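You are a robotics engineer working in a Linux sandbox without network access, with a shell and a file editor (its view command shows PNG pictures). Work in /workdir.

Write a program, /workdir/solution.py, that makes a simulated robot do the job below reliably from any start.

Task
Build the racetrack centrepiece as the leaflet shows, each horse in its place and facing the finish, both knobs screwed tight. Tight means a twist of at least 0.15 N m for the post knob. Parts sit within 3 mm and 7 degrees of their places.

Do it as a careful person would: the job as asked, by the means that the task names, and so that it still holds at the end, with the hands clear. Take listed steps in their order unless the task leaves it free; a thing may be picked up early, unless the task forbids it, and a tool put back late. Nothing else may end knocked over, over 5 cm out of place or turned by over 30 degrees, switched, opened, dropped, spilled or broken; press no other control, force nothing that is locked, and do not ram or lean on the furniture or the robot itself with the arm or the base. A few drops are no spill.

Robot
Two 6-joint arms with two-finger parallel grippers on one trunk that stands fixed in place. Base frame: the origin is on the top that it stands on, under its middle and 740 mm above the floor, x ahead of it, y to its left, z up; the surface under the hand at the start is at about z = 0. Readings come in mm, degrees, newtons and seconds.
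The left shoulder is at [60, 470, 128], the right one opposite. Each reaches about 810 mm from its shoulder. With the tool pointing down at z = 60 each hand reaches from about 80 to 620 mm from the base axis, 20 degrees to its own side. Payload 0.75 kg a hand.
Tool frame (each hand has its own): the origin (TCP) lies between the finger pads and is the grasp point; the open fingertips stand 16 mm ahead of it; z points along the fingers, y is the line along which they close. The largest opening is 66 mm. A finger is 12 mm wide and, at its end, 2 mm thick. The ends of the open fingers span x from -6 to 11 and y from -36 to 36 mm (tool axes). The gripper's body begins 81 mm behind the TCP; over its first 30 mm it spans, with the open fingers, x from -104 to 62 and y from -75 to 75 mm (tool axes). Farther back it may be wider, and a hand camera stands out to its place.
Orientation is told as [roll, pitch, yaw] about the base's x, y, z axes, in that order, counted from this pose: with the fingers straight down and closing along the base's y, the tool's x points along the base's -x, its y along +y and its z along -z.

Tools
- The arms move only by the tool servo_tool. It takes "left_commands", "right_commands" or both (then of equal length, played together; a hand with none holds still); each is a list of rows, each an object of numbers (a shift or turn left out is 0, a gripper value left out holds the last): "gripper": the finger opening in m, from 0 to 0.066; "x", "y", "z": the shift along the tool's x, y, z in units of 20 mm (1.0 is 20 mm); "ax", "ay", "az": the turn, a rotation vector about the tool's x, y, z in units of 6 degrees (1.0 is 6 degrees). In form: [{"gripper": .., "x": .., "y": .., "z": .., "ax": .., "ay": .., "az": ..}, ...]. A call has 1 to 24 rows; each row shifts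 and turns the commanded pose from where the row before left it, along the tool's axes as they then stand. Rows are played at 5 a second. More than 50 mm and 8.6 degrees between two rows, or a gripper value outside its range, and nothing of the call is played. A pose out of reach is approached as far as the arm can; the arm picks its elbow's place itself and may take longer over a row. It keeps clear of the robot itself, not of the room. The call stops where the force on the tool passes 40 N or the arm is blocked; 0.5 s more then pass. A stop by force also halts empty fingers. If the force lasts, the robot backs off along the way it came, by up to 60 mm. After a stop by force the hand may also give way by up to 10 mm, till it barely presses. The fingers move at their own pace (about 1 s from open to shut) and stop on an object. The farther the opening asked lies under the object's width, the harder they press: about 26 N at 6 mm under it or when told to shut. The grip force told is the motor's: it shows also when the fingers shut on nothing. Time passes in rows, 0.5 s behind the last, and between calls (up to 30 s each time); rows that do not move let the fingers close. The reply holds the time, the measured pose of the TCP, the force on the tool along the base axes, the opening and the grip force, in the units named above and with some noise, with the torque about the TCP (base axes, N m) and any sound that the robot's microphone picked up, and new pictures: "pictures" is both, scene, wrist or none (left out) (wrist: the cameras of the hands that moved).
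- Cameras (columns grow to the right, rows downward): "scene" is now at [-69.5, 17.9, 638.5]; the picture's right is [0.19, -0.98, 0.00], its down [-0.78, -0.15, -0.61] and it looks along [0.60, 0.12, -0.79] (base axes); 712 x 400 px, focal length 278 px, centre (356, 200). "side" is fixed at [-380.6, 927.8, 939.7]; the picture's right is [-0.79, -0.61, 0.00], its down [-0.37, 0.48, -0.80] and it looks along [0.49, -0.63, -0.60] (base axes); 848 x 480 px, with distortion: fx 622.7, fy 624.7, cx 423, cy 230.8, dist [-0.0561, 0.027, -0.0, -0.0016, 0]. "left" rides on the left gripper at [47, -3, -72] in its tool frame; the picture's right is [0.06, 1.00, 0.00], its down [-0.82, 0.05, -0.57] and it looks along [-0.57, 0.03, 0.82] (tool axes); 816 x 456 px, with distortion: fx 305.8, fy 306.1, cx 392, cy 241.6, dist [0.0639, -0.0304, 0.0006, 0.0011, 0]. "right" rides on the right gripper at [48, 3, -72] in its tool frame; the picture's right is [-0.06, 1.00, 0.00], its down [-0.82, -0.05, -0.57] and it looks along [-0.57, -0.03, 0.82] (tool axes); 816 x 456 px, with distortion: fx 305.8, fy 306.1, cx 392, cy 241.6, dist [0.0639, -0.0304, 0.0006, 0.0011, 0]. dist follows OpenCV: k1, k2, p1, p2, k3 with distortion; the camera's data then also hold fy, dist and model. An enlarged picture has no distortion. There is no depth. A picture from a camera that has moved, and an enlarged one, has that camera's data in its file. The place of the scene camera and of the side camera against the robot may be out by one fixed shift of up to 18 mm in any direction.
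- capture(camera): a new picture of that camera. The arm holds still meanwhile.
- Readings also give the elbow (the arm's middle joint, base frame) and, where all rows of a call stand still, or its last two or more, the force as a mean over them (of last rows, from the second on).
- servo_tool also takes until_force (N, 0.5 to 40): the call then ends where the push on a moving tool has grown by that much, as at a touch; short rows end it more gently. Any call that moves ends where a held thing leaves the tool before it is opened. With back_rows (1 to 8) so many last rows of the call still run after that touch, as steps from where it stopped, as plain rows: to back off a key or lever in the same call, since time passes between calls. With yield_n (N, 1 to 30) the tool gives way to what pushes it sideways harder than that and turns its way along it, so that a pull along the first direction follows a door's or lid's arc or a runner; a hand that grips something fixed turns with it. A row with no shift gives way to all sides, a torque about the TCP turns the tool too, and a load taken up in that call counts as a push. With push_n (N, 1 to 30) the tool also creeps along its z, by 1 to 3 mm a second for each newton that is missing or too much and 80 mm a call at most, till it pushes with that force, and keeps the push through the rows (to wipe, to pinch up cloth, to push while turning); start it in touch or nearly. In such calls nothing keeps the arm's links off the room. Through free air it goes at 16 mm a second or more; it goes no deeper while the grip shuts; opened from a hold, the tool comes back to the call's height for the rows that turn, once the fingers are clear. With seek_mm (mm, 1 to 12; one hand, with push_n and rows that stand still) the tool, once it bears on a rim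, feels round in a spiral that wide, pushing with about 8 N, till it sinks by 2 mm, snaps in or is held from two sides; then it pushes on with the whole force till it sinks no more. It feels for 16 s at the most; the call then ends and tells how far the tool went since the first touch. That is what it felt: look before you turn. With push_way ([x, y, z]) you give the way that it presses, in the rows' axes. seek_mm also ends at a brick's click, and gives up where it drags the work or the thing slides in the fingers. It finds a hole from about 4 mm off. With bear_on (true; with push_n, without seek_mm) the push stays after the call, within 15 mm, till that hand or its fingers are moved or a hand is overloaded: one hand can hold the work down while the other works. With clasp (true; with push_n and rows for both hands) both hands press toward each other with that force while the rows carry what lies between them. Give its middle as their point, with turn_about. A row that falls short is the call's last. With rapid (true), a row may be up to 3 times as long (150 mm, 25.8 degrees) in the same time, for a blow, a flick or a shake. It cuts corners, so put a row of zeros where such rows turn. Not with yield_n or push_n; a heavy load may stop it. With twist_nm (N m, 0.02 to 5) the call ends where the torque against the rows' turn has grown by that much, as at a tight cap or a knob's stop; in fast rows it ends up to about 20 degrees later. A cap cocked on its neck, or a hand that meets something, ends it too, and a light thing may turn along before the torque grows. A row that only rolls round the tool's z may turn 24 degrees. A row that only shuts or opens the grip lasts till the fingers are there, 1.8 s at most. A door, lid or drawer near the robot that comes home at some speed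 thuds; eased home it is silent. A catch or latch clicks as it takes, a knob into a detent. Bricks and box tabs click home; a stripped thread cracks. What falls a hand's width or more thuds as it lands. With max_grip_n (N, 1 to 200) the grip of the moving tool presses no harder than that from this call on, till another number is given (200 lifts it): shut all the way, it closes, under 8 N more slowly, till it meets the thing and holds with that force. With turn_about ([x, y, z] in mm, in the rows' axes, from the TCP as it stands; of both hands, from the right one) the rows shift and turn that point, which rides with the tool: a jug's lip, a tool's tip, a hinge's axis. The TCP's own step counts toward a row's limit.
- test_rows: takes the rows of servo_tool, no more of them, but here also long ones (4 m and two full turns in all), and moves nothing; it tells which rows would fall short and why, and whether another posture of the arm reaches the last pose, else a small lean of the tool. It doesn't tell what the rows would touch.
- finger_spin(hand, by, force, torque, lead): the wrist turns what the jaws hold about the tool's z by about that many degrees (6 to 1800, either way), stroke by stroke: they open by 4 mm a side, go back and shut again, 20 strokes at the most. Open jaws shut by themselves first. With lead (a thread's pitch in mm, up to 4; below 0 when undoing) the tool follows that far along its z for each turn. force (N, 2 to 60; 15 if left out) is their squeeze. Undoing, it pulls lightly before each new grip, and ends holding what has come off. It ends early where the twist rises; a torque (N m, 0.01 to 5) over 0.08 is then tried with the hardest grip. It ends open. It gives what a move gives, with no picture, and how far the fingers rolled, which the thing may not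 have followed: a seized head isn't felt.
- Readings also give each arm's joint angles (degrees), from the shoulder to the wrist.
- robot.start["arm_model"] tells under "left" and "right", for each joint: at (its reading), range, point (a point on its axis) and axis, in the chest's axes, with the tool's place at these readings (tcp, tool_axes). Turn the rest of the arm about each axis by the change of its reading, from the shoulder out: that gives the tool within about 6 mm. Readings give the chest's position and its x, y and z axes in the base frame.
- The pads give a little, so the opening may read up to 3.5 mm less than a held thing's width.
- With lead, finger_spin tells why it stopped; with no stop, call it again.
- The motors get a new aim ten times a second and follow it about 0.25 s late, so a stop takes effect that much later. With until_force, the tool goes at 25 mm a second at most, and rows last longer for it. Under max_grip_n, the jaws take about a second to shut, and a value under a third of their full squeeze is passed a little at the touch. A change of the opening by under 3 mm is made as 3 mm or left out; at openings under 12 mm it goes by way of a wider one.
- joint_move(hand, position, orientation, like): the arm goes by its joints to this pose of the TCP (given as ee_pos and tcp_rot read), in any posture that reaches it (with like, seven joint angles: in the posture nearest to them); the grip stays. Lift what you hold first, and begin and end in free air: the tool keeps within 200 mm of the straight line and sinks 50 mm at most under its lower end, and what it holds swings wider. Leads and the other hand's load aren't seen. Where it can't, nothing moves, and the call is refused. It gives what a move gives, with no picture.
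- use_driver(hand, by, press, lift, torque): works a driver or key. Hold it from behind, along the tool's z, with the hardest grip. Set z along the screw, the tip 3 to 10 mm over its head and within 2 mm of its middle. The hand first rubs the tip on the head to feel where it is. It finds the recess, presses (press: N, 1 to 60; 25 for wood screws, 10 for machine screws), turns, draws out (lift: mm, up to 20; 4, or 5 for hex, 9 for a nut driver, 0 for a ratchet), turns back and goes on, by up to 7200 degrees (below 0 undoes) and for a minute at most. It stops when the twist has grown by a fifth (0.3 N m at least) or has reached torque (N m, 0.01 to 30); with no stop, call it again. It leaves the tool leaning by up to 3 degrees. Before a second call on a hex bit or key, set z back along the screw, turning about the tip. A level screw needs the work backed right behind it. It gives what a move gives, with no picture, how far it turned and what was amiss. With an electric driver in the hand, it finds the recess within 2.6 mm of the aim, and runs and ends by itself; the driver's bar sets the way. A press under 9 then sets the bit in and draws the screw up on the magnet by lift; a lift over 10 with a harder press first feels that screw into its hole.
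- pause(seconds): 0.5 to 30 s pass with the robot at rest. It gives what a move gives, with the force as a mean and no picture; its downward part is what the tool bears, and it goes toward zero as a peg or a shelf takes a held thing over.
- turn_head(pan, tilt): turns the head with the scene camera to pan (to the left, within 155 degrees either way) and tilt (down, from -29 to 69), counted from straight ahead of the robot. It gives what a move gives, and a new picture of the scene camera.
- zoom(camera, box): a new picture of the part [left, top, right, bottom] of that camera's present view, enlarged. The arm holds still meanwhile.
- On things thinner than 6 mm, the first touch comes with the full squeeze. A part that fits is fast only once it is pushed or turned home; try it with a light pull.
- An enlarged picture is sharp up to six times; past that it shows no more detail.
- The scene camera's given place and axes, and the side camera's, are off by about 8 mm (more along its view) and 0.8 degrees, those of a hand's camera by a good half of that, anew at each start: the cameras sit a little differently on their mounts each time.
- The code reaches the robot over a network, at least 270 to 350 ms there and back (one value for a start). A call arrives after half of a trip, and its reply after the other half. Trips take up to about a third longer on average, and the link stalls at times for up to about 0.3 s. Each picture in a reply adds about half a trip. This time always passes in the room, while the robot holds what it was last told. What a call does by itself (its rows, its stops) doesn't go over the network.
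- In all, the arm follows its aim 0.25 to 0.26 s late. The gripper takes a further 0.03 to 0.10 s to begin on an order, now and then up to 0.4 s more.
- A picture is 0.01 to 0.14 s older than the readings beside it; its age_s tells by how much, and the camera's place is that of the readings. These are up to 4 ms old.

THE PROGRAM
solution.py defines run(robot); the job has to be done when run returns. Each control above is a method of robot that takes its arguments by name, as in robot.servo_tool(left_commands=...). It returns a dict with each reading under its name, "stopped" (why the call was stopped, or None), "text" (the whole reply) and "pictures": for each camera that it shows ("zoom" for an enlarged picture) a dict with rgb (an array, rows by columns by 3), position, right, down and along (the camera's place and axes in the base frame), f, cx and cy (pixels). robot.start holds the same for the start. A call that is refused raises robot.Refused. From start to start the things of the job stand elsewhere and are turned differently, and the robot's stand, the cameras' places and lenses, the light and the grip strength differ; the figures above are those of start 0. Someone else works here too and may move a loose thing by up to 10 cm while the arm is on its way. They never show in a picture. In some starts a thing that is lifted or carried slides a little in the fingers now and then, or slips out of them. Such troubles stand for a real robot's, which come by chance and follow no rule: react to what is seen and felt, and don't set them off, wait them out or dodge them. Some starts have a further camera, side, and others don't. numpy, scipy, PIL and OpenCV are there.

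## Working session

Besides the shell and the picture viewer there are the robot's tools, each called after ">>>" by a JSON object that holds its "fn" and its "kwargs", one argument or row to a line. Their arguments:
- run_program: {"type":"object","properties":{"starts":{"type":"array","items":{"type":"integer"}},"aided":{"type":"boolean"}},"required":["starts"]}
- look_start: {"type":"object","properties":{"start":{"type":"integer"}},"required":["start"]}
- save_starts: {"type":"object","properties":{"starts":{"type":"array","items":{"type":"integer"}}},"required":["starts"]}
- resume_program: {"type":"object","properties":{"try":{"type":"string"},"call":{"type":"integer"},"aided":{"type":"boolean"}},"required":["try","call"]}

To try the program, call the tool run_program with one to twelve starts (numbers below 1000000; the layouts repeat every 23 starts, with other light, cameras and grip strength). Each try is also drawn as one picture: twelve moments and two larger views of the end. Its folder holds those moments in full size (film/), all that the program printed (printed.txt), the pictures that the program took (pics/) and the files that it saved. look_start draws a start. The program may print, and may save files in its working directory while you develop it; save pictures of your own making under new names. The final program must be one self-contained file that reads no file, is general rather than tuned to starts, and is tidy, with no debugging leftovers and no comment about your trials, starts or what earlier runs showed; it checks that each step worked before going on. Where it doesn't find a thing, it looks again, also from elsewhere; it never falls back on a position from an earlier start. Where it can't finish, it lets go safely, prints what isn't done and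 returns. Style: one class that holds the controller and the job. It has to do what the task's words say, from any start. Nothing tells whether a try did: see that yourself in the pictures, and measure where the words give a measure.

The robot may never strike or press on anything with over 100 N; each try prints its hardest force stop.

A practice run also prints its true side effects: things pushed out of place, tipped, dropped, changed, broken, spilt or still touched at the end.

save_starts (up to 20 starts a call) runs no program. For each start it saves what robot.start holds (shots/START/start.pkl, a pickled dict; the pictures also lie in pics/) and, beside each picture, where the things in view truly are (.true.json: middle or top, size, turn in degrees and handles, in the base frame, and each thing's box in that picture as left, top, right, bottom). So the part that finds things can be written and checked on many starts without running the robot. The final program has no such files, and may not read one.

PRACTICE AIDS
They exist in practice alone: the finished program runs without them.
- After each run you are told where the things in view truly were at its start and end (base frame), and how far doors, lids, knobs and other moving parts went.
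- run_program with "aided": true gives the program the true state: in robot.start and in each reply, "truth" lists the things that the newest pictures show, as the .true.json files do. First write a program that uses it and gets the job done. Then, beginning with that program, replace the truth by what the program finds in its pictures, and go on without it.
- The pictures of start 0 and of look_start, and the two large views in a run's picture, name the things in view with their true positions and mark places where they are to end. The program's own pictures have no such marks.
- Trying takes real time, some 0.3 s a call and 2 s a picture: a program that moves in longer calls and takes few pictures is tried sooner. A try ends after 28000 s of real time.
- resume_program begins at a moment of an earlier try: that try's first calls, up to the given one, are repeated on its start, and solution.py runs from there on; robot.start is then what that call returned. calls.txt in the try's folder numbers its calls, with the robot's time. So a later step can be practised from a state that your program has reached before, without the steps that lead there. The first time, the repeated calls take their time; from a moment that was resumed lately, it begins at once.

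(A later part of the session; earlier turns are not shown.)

>>> {"fn": "run_program", "kwargs": {
  "starts": [35,59,61,62,63,65,66,67,70,71,74,77]
}}

```text
start 35: the program ran to its end; ended at 1518 s after 1004 calls; force stops 0; side effects: none; picture: runs/034_start35/film.png
truly, at the start (base frame, mm): track fence middle [195.0, 345.0, 30.0], turned -94.0 degrees; track fence middle [245.0, 342.0, 30.0], turned -94.0 degrees; track fence middle [295.0, 338.0, 30.0], turned -94.0 degrees; track fence middle [345.0, 336.0, 30.0], turned -94.0 degrees; red racehorse middle [319.0, -239.0, 38.0], turned -91.0 degrees; blue racehorse middle [220.0, -237.0, 38.0], turned -91.0 degrees; yellow racehorse middle [369.0, -240.0, 38.0], turned -91.0 degrees; purple racehorse middle [269.0, -238.0, 38.0], turned -91.0 degrees; finish post middle [290.0, 426.0, 26.0], turned 163.0 degrees; finish post middle [306.0, 438.0, 73.0], turned -94.0 degrees; finish banner middle [546.0, -331.0, 13.0], turned 75.0 degrees; rose bush middle [299.0, -444.0, 26.0], turned 144.0 degrees; rose bush middle [340.0, -169.0, 26.0], turned -145.0 degrees; podium middle [461.0, -339.0, 16.0], turned 33.0 degrees; gold trophy middle [193.0, 529.0, 21.0], turned 164.0 degrees; post knob middle [573.0, 261.0, 12.0], turned -118.0 degrees
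truly, at the end (base frame, mm): track fence middle [392.0, 17.0, 32.0], turned -91.0 degrees; track fence middle [222.0, 21.0, 32.0], turned -91.0 degrees; track fence middle [395.0, 153.0, 32.0], turned -91.0 degrees; track fence middle [225.0, 156.0, 32.0], turned -91.0 degrees; red racehorse middle [288.0, -18.0, 40.0], turned -91.0 degrees; blue racehorse middle [361.0, 75.0, 40.0], turned -91.0 degrees; yellow racehorse middle [257.0, 103.0, 40.0], turned -91.0 degrees; purple racehorse middle [328.0, 171.0, 40.0], turned -92.0 degrees; finish post middle [219.0, -82.0, 75.0], turned -95.0 degrees; finish post middle [389.0, -86.0, 75.0], turned -5.0 degrees; finish banner middle [305.0, -84.0, 118.0], turned -1.0 degrees; rose bush middle [435.0, 143.0, 35.0], turned -106.0 degrees; rose bush middle [431.0, -17.0, 35.0], turned -164.0 degrees; podium middle [433.0, 63.0, 25.0], turned 150.0 degrees; gold trophy middle [433.0, 63.0, 55.0], turned 103.0 degrees; post knob middle [219.0, -82.0, 146.0], turned -113.0 degrees
left [] t 1515.6

start 59: the program ran to its end; ended at 1385 s after 981 calls; force stops 0; side effects: none; picture: runs/034_start59/film.png
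truly, at the start (base frame, mm): track fence middle [210.0, 263.0, 30.0], turned -75.0 degrees; track fence middle [258.0, 276.0, 30.0], turned -75.0 degrees; track fence middle [306.0, 289.0, 30.0], turned -75.0 degrees; track fence middle [355.0, 302.0, 30.0], turned -75.0 degrees; red racehorse middle [402.0, -309.0, 38.0], turned -81.0 degrees; blue racehorse middle [304.0, -326.0, 38.0], turned -81.0 degrees; yellow racehorse middle [452.0, -301.0, 38.0], turned -81.0 degrees; purple racehorse middle [353.0, -318.0, 38.0], turned -81.0 degrees; finish post middle [208.0, 367.0, 73.0], turned -75.0 degrees; finish post middle [286.0, 387.0, 73.0], turned -75.0 degrees; finish banner middle [661.0, -401.0, 13.0], turned -26.0 degrees; rose bush middle [244.0, -456.0, 26.0], turned 158.0 degrees; rose bush middle [148.0, -181.0, 26.0], turned -117.0 degrees; podium middle [218.0, -364.0, 16.0], turned -37.0 degrees; gold trophy middle [478.0, 415.0, 21.0], turned 100.0 degrees; post knob middle [588.0, 252.0, 12.0], turned -123.0 degrees
truly, at the end (base frame, mm): track fence middle [434.0, -60.0, 32.0], turned 96.0 degrees; track fence middle [421.0, 74.0, 32.0], turned -84.0 degrees; track fence middle [252.0, 58.0, 32.0], turned 96.0 degrees; track fence middle [265.0, -77.0, 32.0], turned -84.0 degrees; red racehorse middle [336.0, -108.0, 40.0], turned -85.0 degrees; blue racehorse middle [397.0, -6.0, 40.0], turned -85.0 degrees; yellow racehorse middle [290.0, 8.0, 40.0], turned -85.0 degrees; purple racehorse middle [353.0, 85.0, 40.0], turned -84.0 degrees; finish post middle [275.0, -179.0, 75.0], turned 1.0 degrees; finish post middle [444.0, -163.0, 75.0], turned 3.0 degrees; finish banner middle [359.0, -172.0, 118.0], turned 6.0 degrees; rose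 bush middle [478.0, -90.0, 35.0], turned -161.0 degrees; rose bush middle [462.0, 70.0, 35.0], turned -153.0 degrees; podium middle [470.0, -9.0, 25.0], turned 127.0 degrees; gold trophy middle [471.0, -9.0, 55.0], turned 108.0 degrees; post knob middle [444.0, -163.0, 146.0], turned 62.0 degrees
left [] t 1382.6

start 61: the program ran to its end; ended at 1680 s after 1061 calls; force stops 0; side effects: none; picture: runs/034_start61/film.png
truly, at the start (base frame, mm): track fence middle [239.0, 369.0, 30.0], turned -94.0 degrees; track fence middle [289.0, 365.0, 30.0], turned -94.0 degrees; track fence middle [339.0, 362.0, 30.0], turned -94.0 degrees; track fence middle [389.0, 359.0, 30.0], turned -94.0 degrees; red racehorse middle [404.0, -246.0, 38.0], turned -82.0 degrees; blue racehorse middle [305.0, -260.0, 38.0], turned -82.0 degrees; yellow racehorse middle [453.0, -239.0, 38.0], turned -82.0 degrees; purple racehorse middle [354.0, -253.0, 38.0], turned -82.0 degrees; finish post middle [271.0, 467.0, 73.0], turned -94.0 degrees; finish post middle [351.0, 462.0, 73.0], turned -94.0 degrees; finish banner middle [539.0, -266.0, 13.0], turned 102.0 degrees; rose bush middle [684.0, -185.0, 26.0], turned -126.0 degrees; rose bush middle [198.0, -328.0, 26.0], turned 128.0 degrees; podium middle [623.0, -201.0, 16.0], turned -81.0 degrees; gold trophy middle [258.0, 585.0, 21.0], turned -13.0 degrees; post knob middle [625.0, 342.0, 12.0], turned -45.0 degrees
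truly, at the end (base frame, mm): track fence middle [398.0, 52.0, 32.0], turned -84.0 degrees; track fence middle [229.0, 34.0, 32.0], turned -84.0 degrees; track fence middle [384.0, 186.0, 32.0], turned -84.0 degrees; track fence middle [215.0, 168.0, 32.0], turned 96.0 degrees; red racehorse middle [300.0, 3.0, 40.0], turned -84.0 degrees; blue racehorse middle [360.0, 105.0, 40.0], turned -84.0 degrees; yellow racehorse middle [254.0, 119.0, 40.0], turned -84.0 degrees; purple racehorse middle [316.0, 196.0, 40.0], turned -84.0 degrees; finish post middle [240.0, -68.0, 75.0], turned -177.0 degrees; finish post middle [408.0, -51.0, 75.0], turned 2.0 degrees; finish banner middle [325.0, -60.0, 118.0], turned 6.0 degrees; rose bush middle [442.0, 23.0, 35.0], turned -73.0 degrees; rose bush middle [425.0, 183.0, 35.0], turned -174.0 degrees; podium middle [434.0, 103.0, 25.0], turned -134.0 degrees; gold trophy middle [434.0, 103.0, 55.0], turned -97.0 degrees; post knob middle [408.0, -51.0, 146.0], turned 110.0 degrees
left [] t 1678.2

start 62: the program ran to its end; ended at 1739 s after 1088 calls; force stops 0; side effects: none; picture: runs/034_start62/film.png
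truly, at the start (base frame, mm): track fence middle [200.0, 250.0, 30.0], turned -73.0 degrees; track fence middle [248.0, 264.0, 30.0], turned -73.0 degrees; track fence middle [295.0, 279.0, 30.0], turned -73.0 degrees; track fence middle [343.0, 294.0, 30.0], turned -73.0 degrees; red racehorse middle [318.0, -301.0, 38.0], turned -84.0 degrees; blue racehorse middle [218.0, -310.0, 38.0], turned -84.0 degrees; yellow racehorse middle [368.0, -296.0, 38.0], turned -84.0 degrees; purple racehorse middle [268.0, -305.0, 38.0], turned -84.0 degrees; finish post middle [194.0, 353.0, 73.0], turned -73.0 degrees; finish post middle [271.0, 376.0, 73.0], turned -73.0 degrees; finish banner middle [568.0, -311.0, 13.0], turned 169.0 degrees; rose bush middle [461.0, -469.0, 26.0], turned 131.0 degrees; rose bush middle [232.0, -413.0, 33.0], turned 148.0 degrees; podium middle [60.0, -180.0, 16.0], turned -173.0 degrees; gold trophy middle [530.0, 347.0, 21.0], turned -167.0 degrees; post knob middle [453.0, 278.0, 12.0], turned 63.0 degrees
truly, at the end (base frame, mm): track fence middle [347.0, 97.0, 32.0], turned -85.0 degrees; track fence middle [191.0, -54.0, 32.0], turned -84.0 degrees; track fence middle [178.0, 81.0, 32.0], turned 95.0 degrees; track fence middle [360.0, -37.0, 32.0], turned -85.0 degrees; red racehorse middle [262.0, -85.0, 40.0], turned -85.0 degrees; blue racehorse middle [323.0, 17.0, 40.0], turned -85.0 degrees; yellow racehorse middle [216.0, 31.0, 40.0], turned -84.0 degrees; purple racehorse middle [279.0, 108.0, 40.0], turned -85.0 degrees; finish post middle [201.0, -156.0, 75.0], turned -179.0 degrees; finish post middle [370.0, -140.0, 75.0], turned 2.0 degrees; finish banner middle [286.0, -148.0, 118.0], turned -174.0 degrees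; rose bush middle [388.0, 93.0, 35.0], turned -70.0 degrees; rose bush middle [404.0, -66.0, 35.0], turned 110.0 degrees; podium middle [397.0, 13.0, 25.0], turned -61.0 degrees; gold trophy middle [397.0, 13.0, 55.0], turned -176.0 degrees; post knob middle [370.0, -140.0, 146.0], turned 81.0 degrees
left [] t 1736.4

start 63: the program ran to its end; ended at 1463 s after 996 calls; force stops 0; side effects: none; picture: runs/034_start63/film.png
truly, at the start (base frame, mm): track fence middle [306.0, 236.0, 30.0], turned -87.0 degrees; track fence middle [356.0, 239.0, 30.0], turned -87.0 degrees; track fence middle [406.0, 242.0, 30.0], turned -87.0 degrees; track fence middle [456.0, 245.0, 30.0], turned -87.0 degrees; red racehorse middle [336.0, -359.0, 38.0], turned -83.0 degrees; blue racehorse middle [237.0, -370.0, 38.0], turned -83.0 degrees; yellow racehorse middle [386.0, -353.0, 38.0], turned -83.0 degrees; purple racehorse middle [287.0, -364.0, 38.0], turned -83.0 degrees; finish post middle [325.0, 337.0, 73.0], turned -87.0 degrees; finish post middle [405.0, 342.0, 73.0], turned -87.0 degrees; finish banner middle [478.0, -351.0, 13.0], turned -95.0 degrees; rose bush middle [114.0, -33.0, 26.0], turned 66.0 degrees; rose bush middle [161.0, -246.0, 26.0], turned -112.0 degrees; podium middle [607.0, -323.0, 16.0], turned 92.0 degrees; gold trophy middle [527.0, 448.0, 21.0], turned 84.0 degrees; post knob middle [584.0, 310.0, 12.0], turned 51.0 degrees
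truly, at the end (base frame, mm): track fence middle [444.0, 59.0, 32.0], turned -95.0 degrees; track fence middle [263.0, -61.0, 32.0], turned -95.0 degrees; track fence middle [274.0, 73.0, 32.0], turned 85.0 degrees; track fence middle [433.0, -75.0, 32.0], turned -95.0 degrees; red racehorse middle [328.0, -105.0, 40.0], turned -95.0 degrees; blue racehorse middle [405.0, -15.0, 40.0], turned -95.0 degrees; yellow racehorse middle [302.0, 18.0, 40.0], turned -95.0 degrees; purple racehorse middle [378.0, 82.0, 40.0], turned -95.0 degrees; finish post middle [424.0, -178.0, 75.0], turned 172.0 degrees; finish post middle [255.0, -164.0, 75.0], turned -99.0 degrees; finish banner middle [339.0, -171.0, 118.0], turned 175.0 degrees; rose bush middle [484.0, 49.0, 35.0], turned 150.0 degrees; rose bush middle [471.0, -112.0, 35.0], turned -172.0 degrees; podium middle [477.0, -32.0, 25.0], turned 46.0 degrees; gold trophy middle [477.0, -31.0, 55.0], turned 95.0 degrees; post knob middle [255.0, -164.0, 146.0], turned 82.0 degrees
left [] t 1461.0

start 65: the program ran to its end; ended at 1428 s after 1009 calls; force stops 0; side effects: none; picture: runs/034_start65/film.png
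truly, at the start (base frame, mm): track fence middle [118.0, 284.0, 30.0], turned -121.0 degrees; track fence middle [161.0, 258.0, 30.0], turned -121.0 degrees; track fence middle [204.0, 233.0, 30.0], turned -121.0 degrees; track fence middle [247.0, 207.0, 30.0], turned -121.0 degrees; red racehorse middle [375.0, -397.0, 38.0], turned -90.0 degrees; blue racehorse middle [275.0, -398.0, 38.0], turned -90.0 degrees; yellow racehorse middle [425.0, -397.0, 38.0], turned -90.0 degrees; purple racehorse middle [325.0, -397.0, 38.0], turned -90.0 degrees; finish post middle [191.0, 357.0, 73.0], turned -121.0 degrees; finish post middle [260.0, 316.0, 73.0], turned -121.0 degrees; finish banner middle [580.0, -450.0, 13.0], turned 142.0 degrees; rose bush middle [111.0, -330.0, 26.0], turned -71.0 degrees; rose bush middle [352.0, -582.0, 26.0], turned -26.0 degrees; podium middle [181.0, -290.0, 16.0], turned -123.0 degrees; gold trophy middle [475.0, 183.0, 21.0], turned -51.0 degrees; post knob middle [594.0, 330.0, 12.0], turned -172.0 degrees
truly, at the end (base frame, mm): track fence middle [418.0, 41.0, 32.0], turned -88.0 degrees; track fence middle [248.0, 36.0, 32.0], turned 92.0 degrees; track fence middle [252.0, -99.0, 32.0], turned 92.0 degrees; track fence middle [422.0, -94.0, 32.0], turned -88.0 degrees; red racehorse middle [321.0, -135.0, 40.0], turned -88.0 degrees; blue racehorse middle [389.0, -38.0, 40.0], turned -88.0 degrees; yellow racehorse middle [283.0, -16.0, 40.0], turned -88.0 degrees; purple racehorse middle [351.0, 56.0, 40.0], turned -88.0 degrees; finish post middle [425.0, -197.0, 75.0], turned -1.0 degrees; finish post middle [255.0, -202.0, 75.0], turned 88.0 degrees; finish banner middle [340.0, -200.0, 118.0], turned -178.0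 degrees; rose bush middle [459.0, 34.0, 35.0], turned 136.0 degrees; rose bush middle [463.0, -126.0, 35.0], turned 20.0 degrees; podium middle [461.0, -46.0, 25.0], turned -8.0 degrees; gold trophy middle [462.0, -46.0, 55.0], turned -109.0 degrees; post knob middle [425.0, -197.0, 146.0], turned 25.0 degrees
left [] t 1425.8

start 66: the program ran to its end; ended at 1858 s after 1192 calls; force stops 0; side effects: none; picture: runs/034_start66/film.png
truly, at the start (base frame, mm): track fence middle [272.0, 355.0, 30.0], turned -102.0 degrees; track fence middle [321.0, 345.0, 30.0], turned -102.0 degrees; track fence middle [370.0, 334.0, 30.0], turned -102.0 degrees; track fence middle [419.0, 323.0, 30.0], turned -102.0 degrees; red racehorse middle [361.0, -246.0, 38.0], turned -98.0 degrees; blue racehorse middle [261.0, -232.0, 38.0], turned -98.0 degrees; yellow racehorse middle [410.0, -253.0, 38.0], turned -98.0 degrees; purple racehorse middle [311.0, -239.0, 38.0], turned -98.0 degrees; finish post middle [318.0, 448.0, 73.0], turned -102.0 degrees; finish post middle [396.0, 431.0, 73.0], turned -102.0 degrees; finish banner middle [609.0, -370.0, 13.0], turned -131.0 degrees; rose bush middle [131.0, -175.0, 26.0], turned -96.0 degrees; rose bush middle [410.0, -464.0, 26.0], turned 13.0 degrees; podium middle [204.0, -426.0, 16.0], turned 74.0 degrees; gold trophy middle [543.0, 428.0, 21.0], turned 144.0 degrees; post knob middle [515.0, 230.0, 12.0], turned -8.0 degrees
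truly, at the end (base frame, mm): track fence middle [449.0, -214.0, 32.0], turned 77.0 degrees; track fence middle [284.0, -175.0, 32.0], turned -104.0 degrees; track fence middle [480.0, -83.0, 32.0], turned -103.0 degrees; track fence middle [315.0, -44.0, 32.0], turned -103.0 degrees; red racehorse middle [341.0, -228.0, 40.0], turned -104.0 degrees; blue racehorse middle [431.0, -152.0, 40.0], turned -104.0 degrees; yellow racehorse middle [335.0, -103.0, 40.0], turned -103.0 degrees; purple racehorse middle [419.0, -51.0, 40.0], turned -103.0 degrees; finish post middle [425.0, -315.0, 75.0], turned -17.0 degrees; finish post middle [260.0, -276.0, 75.0], turned 73.0 degrees; finish banner middle [343.0, -296.0, 118.0], turned 167.0 degrees; rose bush middle [518.0, -100.0, 35.0], turned -131.0 degrees; rose bush middle [482.0, -256.0, 35.0], turned -41.0 degrees; podium middle [499.0, -178.0, 25.0], turned -85.0 degrees; gold trophy middle [499.0, -178.0, 55.0], turned 40.0 degrees; post knob middle [425.0, -315.0, 146.0], turned 61.0 degrees
left [] t 1855.3

start 67: the program ran to its end; ended at 1483 s after 1001 calls; force stops 0; side effects: none; picture: runs/034_start67/film.png
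truly, at the start (base frame, mm): track fence middle [217.0, 325.0, 30.0], turned -88.0 degrees; track fence middle [267.0, 327.0, 30.0], turned -88.0 degrees; track fence middle [317.0, 329.0, 30.0], turned -88.0 degrees; track fence middle [367.0, 330.0, 30.0], turned -88.0 degrees; red racehorse middle [270.0, -240.0, 38.0], turned -94.0 degrees; blue racehorse middle [171.0, -233.0, 38.0], turned -94.0 degrees; yellow racehorse middle [320.0, -244.0, 38.0], turned -94.0 degrees; purple racehorse middle [221.0, -237.0, 38.0], turned -94.0 degrees; finish post middle [239.0, 426.0, 73.0], turned -88.0 degrees; finish post middle [319.0, 429.0, 73.0], turned -88.0 degrees; finish banner middle [516.0, -297.0, 13.0], turned 5.0 degrees; rose bush middle [-2.0, -252.0, 26.0], turned 156.0 degrees; rose bush middle [406.0, -444.0, 26.0], turned -42.0 degrees; podium middle [262.0, -460.0, 16.0], turned -140.0 degrees; gold trophy middle [566.0, 456.0, 21.0], turned -45.0 degrees; post knob middle [217.0, 528.0, 12.0], turned -77.0 degrees
truly, at the end (base frame, mm): track fence middle [356.0, 11.0, 32.0], turned -94.0 degrees; track fence middle [187.0, 25.0, 32.0], turned -95.0 degrees; track fence middle [367.0, 146.0, 32.0], turned -94.0 degrees; track fence middle [197.0, 159.0, 32.0], turned -94.0 degrees; red racehorse middle [252.0, -19.0, 40.0], turned -95.0 degrees; blue racehorse middle [329.0, 71.0, 40.0], turned -95.0 degrees; yellow racehorse middle [226.0, 104.0, 40.0], turned -95.0 degrees; purple racehorse middle [301.0, 168.0, 40.0], turned -95.0 degrees; finish post middle [179.0, -78.0, 75.0], turned 172.0 degrees; finish post middle [348.0, -91.0, 75.0], turned -8.0 degrees; finish banner middle [264.0, -85.0, 118.0], turned -4.0 degrees; rose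 bush middle [407.0, 135.0, 35.0], turned 160.0 degrees; rose bush middle [394.0, -25.0, 35.0], turned 12.0 degrees; podium middle [401.0, 55.0, 25.0], turned 24.0 degrees; gold trophy middle [400.0, 55.0, 55.0], turned -94.0 degrees; post knob middle [179.0, -78.0, 146.0], turned -121.0 degrees
left [] t 1480.3

start 70: the program ran to its end; ended at 2443 s after 1543 calls; force stops 0; side effects: none; picture: runs/034_start70/film.png
truly, at the start (base frame, mm): track fence middle [234.0, 364.0, 30.0], turned -91.0 degrees; track fence middle [284.0, 362.0, 30.0], turned -91.0 degrees; track fence middle [334.0, 361.0, 30.0], turned -91.0 degrees; track fence middle [384.0, 360.0, 30.0], turned -91.0 degrees; red racehorse middle [422.0, -205.0, 38.0], turned -93.0 degrees; blue racehorse middle [322.0, -199.0, 38.0], turned -93.0 degrees; yellow racehorse middle [472.0, -207.0, 38.0], turned -93.0 degrees; purple racehorse middle [372.0, -202.0, 38.0], turned -93.0 degrees; finish post middle [261.0, 463.0, 73.0], turned -91.0 degrees; finish post middle [341.0, 461.0, 73.0], turned -91.0 degrees; finish banner middle [615.0, -303.0, 13.0], turned -80.0 degrees; rose bush middle [595.0, -368.0, 13.0], turned -128.0 degrees; rose bush middle [115.0, -306.0, 26.0], turned -4.0 degrees; podium middle [223.0, -288.0, 16.0], turned -155.0 degrees; gold trophy middle [503.0, 529.0, 21.0], turned -90.0 degrees; post knob middle [333.0, 552.0, 12.0], turned 21.0 degrees
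truly, at the end (base frame, mm): track fence middle [266.0, 61.0, 32.0], turned -93.0 degrees; track fence middle [443.0, 187.0, 32.0], turned -93.0 degrees; track fence middle [273.0, 196.0, 32.0], turned 87.0 degrees; track fence middle [436.0, 52.0, 32.0], turned -93.0 degrees; red racehorse middle [332.0, 20.0, 40.0], turned -93.0 degrees; blue racehorse middle [407.0, 111.0, 40.0], turned -93.0 degrees; yellow racehorse middle [303.0, 141.0, 40.0], turned -93.0 degrees; purple racehorse middle [377.0, 207.0, 40.0], turned -93.0 degrees; finish post middle [429.0, -51.0, 75.0], turned 173.0 degrees; finish post middle [260.0, -42.0, 75.0], turned 173.0 degrees; finish banner middle [345.0, -47.0, 118.0], turned 177.0 degrees; rose bush middle [474.0, 16.0, 35.0], turned 132.0 degrees; rose bush middle [483.0, 176.0, 35.0], turned 57.0 degrees; podium middle [479.0, 97.0, 25.0], turned -48.0 degrees; gold trophy middle [478.0, 97.0, 55.0], turned -127.0 degrees; post knob middle [260.0, -42.0, 146.0], turned 100.0 degrees
left [] t 2440.3

start 71: the program ran to its end; ended at 1550 s after 1108 calls; force stops 0; side effects: none; picture: runs/034_start71/film.png
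truly, at the start (base frame, mm): track fence middle [232.0, 269.0, 30.0], turned -92.0 degrees; track fence middle [282.0, 268.0, 30.0], turned -92.0 degrees; track fence middle [332.0, 267.0, 30.0], turned -92.0 degrees; track fence middle [382.0, 265.0, 30.0], turned -92.0 degrees; red racehorse middle [384.0, -281.0, 38.0], turned -96.0 degrees; blue racehorse middle [285.0, -271.0, 38.0], turned -96.0 degrees; yellow racehorse middle [434.0, -286.0, 38.0], turned -96.0 degrees; purple racehorse middle [335.0, -276.0, 38.0], turned -96.0 degrees; finish post middle [260.0, 369.0, 73.0], turned -92.0 degrees; finish post middle [340.0, 366.0, 73.0], turned -92.0 degrees; finish banner middle [573.0, -340.0, 13.0], turned 62.0 degrees; rose bush middle [122.0, -220.0, 26.0], turned 47.0 degrees; rose bush middle [414.0, -502.0, 26.0], turned 170.0 degrees; podium middle [46.0, -282.0, 16.0], turned -98.0 degrees; gold trophy middle [358.0, 455.0, 21.0], turned 6.0 degrees; post knob middle [467.0, 342.0, 12.0], turned 91.0 degrees
truly, at the end (base frame, mm): track fence middle [404.0, -35.0, 32.0], turned 94.0 degrees; track fence middle [395.0, 99.0, 32.0], turned -86.0 degrees; track fence middle [225.0, 87.0, 32.0], turned 94.0 degrees; track fence middle [235.0, -48.0, 32.0], turned -86.0 degrees; red racehorse middle [306.0, -80.0, 40.0], turned -86.0 degrees; blue racehorse middle [368.0, 19.0, 40.0], turned -86.0 degrees; yellow racehorse middle [262.0, 37.0, 40.0], turned -86.0 degrees; purple racehorse middle [327.0, 112.0, 40.0], turned -86.0 degrees; finish post middle [412.0, -138.0, 75.0], turned 91.0 degrees; finish post middle [242.0, -150.0, 75.0], turned 180.0 degrees; finish banner middle [327.0, -144.0, 118.0], turned 4.0 degrees; rose bush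 middle [436.0, 94.0, 35.0], turned 56.0 degrees; rose bush middle [448.0, -65.0, 35.0], turned -129.0 degrees; podium middle [442.0, 15.0, 25.0], turned -32.0 degrees; gold trophy middle [442.0, 14.0, 55.0], turned 9.0 degrees; post knob middle [412.0, -138.0, 146.0], turned 81.0 degrees
left [] t 1548.2

start 74: the program ran to its end; ended at 1565 s after 1060 calls; force stops 0; side effects: none; picture: runs/034_start74/film.png
truly, at the start (base frame, mm): track fence middle [202.0, 335.0, 30.0], turned -106.0 degrees; track fence middle [250.0, 321.0, 30.0], turned -106.0 degrees; track fence middle [298.0, 307.0, 30.0], turned -106.0 degrees; track fence middle [346.0, 292.0, 30.0], turned -106.0 degrees; red racehorse middle [313.0, -299.0, 38.0], turned -90.0 degrees; blue racehorse middle [213.0, -299.0, 38.0], turned -90.0 degrees; yellow racehorse middle [363.0, -299.0, 38.0], turned -90.0 degrees; purple racehorse middle [263.0, -299.0, 38.0], turned -90.0 degrees; finish post middle [255.0, 424.0, 73.0], turned -106.0 degrees; finish post middle [331.0, 401.0, 73.0], turned -106.0 degrees; finish banner middle [551.0, -362.0, 13.0], turned -103.0 degrees; rose bush middle [125.0, -138.0, 26.0], turned -33.0 degrees; rose bush middle [405.0, -521.0, 26.0], turned -171.0 degrees; podium middle [358.0, -404.0, 23.0], turned -90.0 degrees; gold trophy middle [459.0, 402.0, 21.0], turned -102.0 degrees; post knob middle [574.0, 404.0, 12.0], turned -146.0 degrees
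truly, at the end (base frame, mm): track fence middle [433.0, -25.0, 32.0], turned 93.0 degrees; track fence middle [425.0, 109.0, 32.0], turned -87.0 degrees; track fence middle [256.0, 100.0, 32.0], turned 94.0 degrees; track fence middle [264.0, -35.0, 32.0], turned -87.0 degrees; red racehorse middle [334.0, -69.0, 40.0], turned -87.0 degrees; blue racehorse middle [398.0, 30.0, 40.0], turned -87.0 degrees; yellow racehorse middle [292.0, 49.0, 40.0], turned -87.0 degrees; purple racehorse middle [357.0, 122.0, 40.0], turned -87.0 degrees; finish post middle [440.0, -128.0, 75.0], turned -90.0 degrees; finish post middle [270.0, -138.0, 75.0], turned -91.0 degrees; finish banner middle [355.0, -133.0, 118.0], turned -176.0 degrees; rose bush middle [467.0, 105.0, 35.0], turned 18.0 degrees; rose bush middle [476.0, -56.0, 35.0], turned -126.0 degrees; podium middle [471.0, 24.0, 25.0], turned 80.0 degrees; gold trophy middle [471.0, 25.0, 55.0], turned -113.0 degrees; post knob middle [270.0, -138.0, 146.0], turned 75.0 degrees
left [] t 1562.9

start 77: the program ran to its end; ended at 1638 s after 1129 calls; force stops 0; side effects: none; picture: runs/034_start77/film.png
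truly, at the start (base frame, mm): track fence middle [187.0, 357.0, 30.0], turned -95.0 degrees; track fence middle [237.0, 353.0, 30.0], turned -95.0 degrees; track fence middle [286.0, 349.0, 30.0], turned -95.0 degrees; track fence middle [336.0, 345.0, 30.0], turned -95.0 degrees; red racehorse middle [265.0, -225.0, 38.0], turned -86.0 degrees; blue racehorse middle [165.0, -233.0, 38.0], turned -86.0 degrees; yellow racehorse middle [315.0, -221.0, 38.0], turned -86.0 degrees; purple racehorse middle [215.0, -229.0, 38.0], turned -86.0 degrees; finish post middle [220.0, 454.0, 73.0], turned -95.0 degrees; finish post middle [299.0, 448.0, 73.0], turned -95.0 degrees; finish banner middle [511.0, -332.0, 13.0], turned 6.0 degrees; rose bush middle [548.0, -262.0, 26.0], turned 149.0 degrees; rose bush middle [138.0, -330.0, 26.0], turned 32.0 degrees; podium middle [464.0, -223.0, 16.0], turned -118.0 degrees; gold trophy middle [415.0, 321.0, 21.0], turned -156.0 degrees; post knob middle [203.0, 542.0, 12.0], turned -66.0 degrees
truly, at the end (base frame, mm): track fence middle [330.0, 31.0, 32.0], turned -88.0 degrees; track fence middle [161.0, 24.0, 32.0], turned -88.0 degrees; track fence middle [325.0, 166.0, 32.0], turned -88.0 degrees; track fence middle [155.0, 159.0, 32.0], turned -88.0 degrees; red racehorse middle [230.0, -11.0, 40.0], turned -88.0 degrees; blue racehorse middle [296.0, 87.0, 40.0], turned -88.0 degrees; yellow racehorse middle [190.0, 108.0, 40.0], turned -88.0 degrees; purple racehorse middle [257.0, 180.0, 40.0], turned -88.0 degrees; finish post middle [334.0, -72.0, 75.0], turned 89.0 degrees; finish post middle [165.0, -79.0, 75.0], turned 179.0 degrees; finish banner middle [250.0, -75.0, 118.0], turned 3.0 degrees; rose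 bush middle [373.0, 0.0, 35.0], turned 137.0 degrees; rose bush middle [366.0, 160.0, 35.0], turned 95.0 degrees; podium middle [369.0, 79.0, 25.0], turned 137.0 degrees; gold trophy middle [369.0, 79.0, 55.0], turned 147.0 degrees; post knob middle [165.0, -79.0, 146.0], turned -117.0 degrees
left [] t 1635.0
```

```bash
cd /workdir && ls runs | tail -30 && for r in runs/034*; do echo $r; grep -c TROUBLE $r/log.txt; done; wc -l src/*
```

```text
032_start16
032_start17
032_start18
032_start19
032_start20
032_start21
033_start12
033_start14
033_start17
033_start18
033_start22
033_start35
033_start36
033_start37
033_start38
033_start39
033_start41
033_start45
034_start35
034_start59
034_start61
034_start62
034_start63
034_start65
034_start66
034_start67
034_start70
034_start71
034_start74
034_start77
runs/034_start35
0
runs/034_start59
0
runs/034_start61
0
runs/034_start62
1
runs/034_start63
1
runs/034_start65
0
runs/034_start66
6
runs/034_start67
0
runs/034_start70
3
runs/034_start71
2
runs/034_start74
1
runs/034_start77
1
    72 src/00_head.py
   142 src/01_geom.py
   263 src/02_shapes.py
   300 src/03_vision.py
   259 src/10_core.py
   197 src/20_calib.py
   153 src/30_plan.py
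   261 src/40_find.py
   190 src/50_hold.py
   390 src/60_move.py
    84 src/65_screw.py
   146 src/70_job.py
     4 src/99_run.py
  2461 total
```

```bash
cd /workdir; cat tmp/dl.sh
```

```text
# brief event log
grep -E "DROP|TROUBLE|LOCATE|examined|LAY|SITS|NOTE|STOP|REFUSED|SKIP|SHOVE|PICK|MOVE" $1/log.txt | python3 -c "
import sys,re
out=[]
for l in sys.stdin:
    l=re.sub(r'\s+',' ',l.strip()); l=re.sub(r' t [\d.]+$','',l); l=re.sub(r'(\d\d|[1-9])\.\d*',r'\1',l).replace('[ ','[').replace(' ]',']').replace('0.','.')
    l=l.replace('slant ','s').replace('width ','w').replace('skew 0 ','').replace('cost ','c').replace('examined','ex').replace('TROUBLE the','!').replace('left','L').replace('right','R')
    if l.startswith('ex') and float(l.split()[1])<0.42: l='ex '+l.split()[1]
    if 'slipped out' in l or 'LOCATE' in l: continue
    if 'PICK' in l: l=l.split(' at ')[0]
    out.append(('\n' if 'PICK' in l or 'DROP ' in l else ' | ')+l[:130])
print(''.join(out))"
```

```bash
cd /workdir && for s in 62 63 66 70 71 74 77; do echo == $s; grep -nE "TROUBLE" runs/034_start$s/log.txt | cut -c1-160; done; bash tmp/dl.sh runs/034_start66 | cut -c1-260
```

```text
== 62
636:[845] TROUBLE the knob is not where it was
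== 63
318:[315] TROUBLE the bush has shifted in the fingers
== 66
363:[353] TROUBLE the board is not where it was
365:[355] TROUBLE the right arm was stopped on its way
367:[357] TROUBLE the right arm was stopped on its way
369:[359] TROUBLE the right arm was stopped on its way
406:[392] TROUBLE the bush does not sit
489:[507] TROUBLE the podium slipped out
== 70
235:[240] TROUBLE the fence has shifted in the fingers
419:[414] TROUBLE the bush was missed
540:[557] TROUBLE the trophy is not where it was
== 71
503:[492] TROUBLE the banner slipped out
648:[636] TROUBLE the banner does not go in
== 74
550:[528] TROUBLE the post does not go in
== 77
457:[448] TROUBLE the trophy is not where it was

[40] PICK purple horse R s45 w13 c4 | [47] MOVE R c1 goal
[78] PICK yellow horse R s15 w13 c.6 | [85] MOVE R c.5 goal
[105] PICK blue horse R s15 w13 c1 | [112] MOVE R c1 goal
[132] PICK red horse R s0 w13 c.1 | [139] MOVE R c.1 goal
[160] PICK fence L s30 w10 c4 | [169] MOVE L c3 goal
[190] PICK fence L s0 w10 c.2 | [198] MOVE L c.0 goal
[218] PICK fence L s0 w10 c.3 | [225] MOVE L c.1 goal
[245] PICK fence L s15 w10 c.8 | [252] MOVE L c.3 goal
[272] PICK bush L s30 w29 c1 | [279] MOVE L c.9 goal
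[302] PICK bush R s15 w29 c.6 | [311] MOVE R c.3 goal | [353] ! board is not where it was | STOP 354 servo_tool stopped in row 6 (R hand): the arm was blocked; the commanded pose is now the measured one | [355] ! R arm was stopped on its way | STOP 356 servo_t
[431] PICK bush R s8 w23 c11 | [438] MOVE R c11 handover | [451] MOVE L c6 handover | [465] MOVE R c.2 goal
[492] PICK podium R s4 w38 c.3
[497] PICK podium R s22 w38 c7 | [504] MOVE R c6 [. 85 .] | STOP 506 servo_tool stopped in row 7 (R hand): the held thing L the tool; the commanded pose is now the measured one | ex .75 [.7 .86 .69 .81 .] [204 -388 19 -20 178 .]
[535] PICK podium R s0 w38 c11 | [544] MOVE R c11 handover | [557] MOVE L c6 handover | [571] MOVE R c.3 goal
[593] PICK trophy L s0 w26 c4 | [602] MOVE L c4 [150 . .]
[610] PICK trophy R s0 w26 c.1 | [620] MOVE R c.1 goal
[637] PICK post L s60 w16 c9 | [646] MOVE L c5 handover | [660] MOVE R c.7 goal
[680] PICK post L s60 w16 c9 | [691] MOVE L c5 handover | [705] MOVE R c.6 goal
[727] PICK banner R s4 w18 c.1 | [734] MOVE R c.1 goal
[762] PICK knob L s3 w16 c10 | [771] MOVE L c10 handover | [784] MOVE R c4 [150 60 .]
[792] PICK knob R s0 w25 c.1 | [799] MOVE R c.5 goal
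[969] PICK knob L s15 w16 c12 | [978] MOVE L c9 handover | [991] MOVE R c4 [150 60 .]
[999] PICK knob R s0 w25 c.1 | [1006] MOVE R c.5 goal
```

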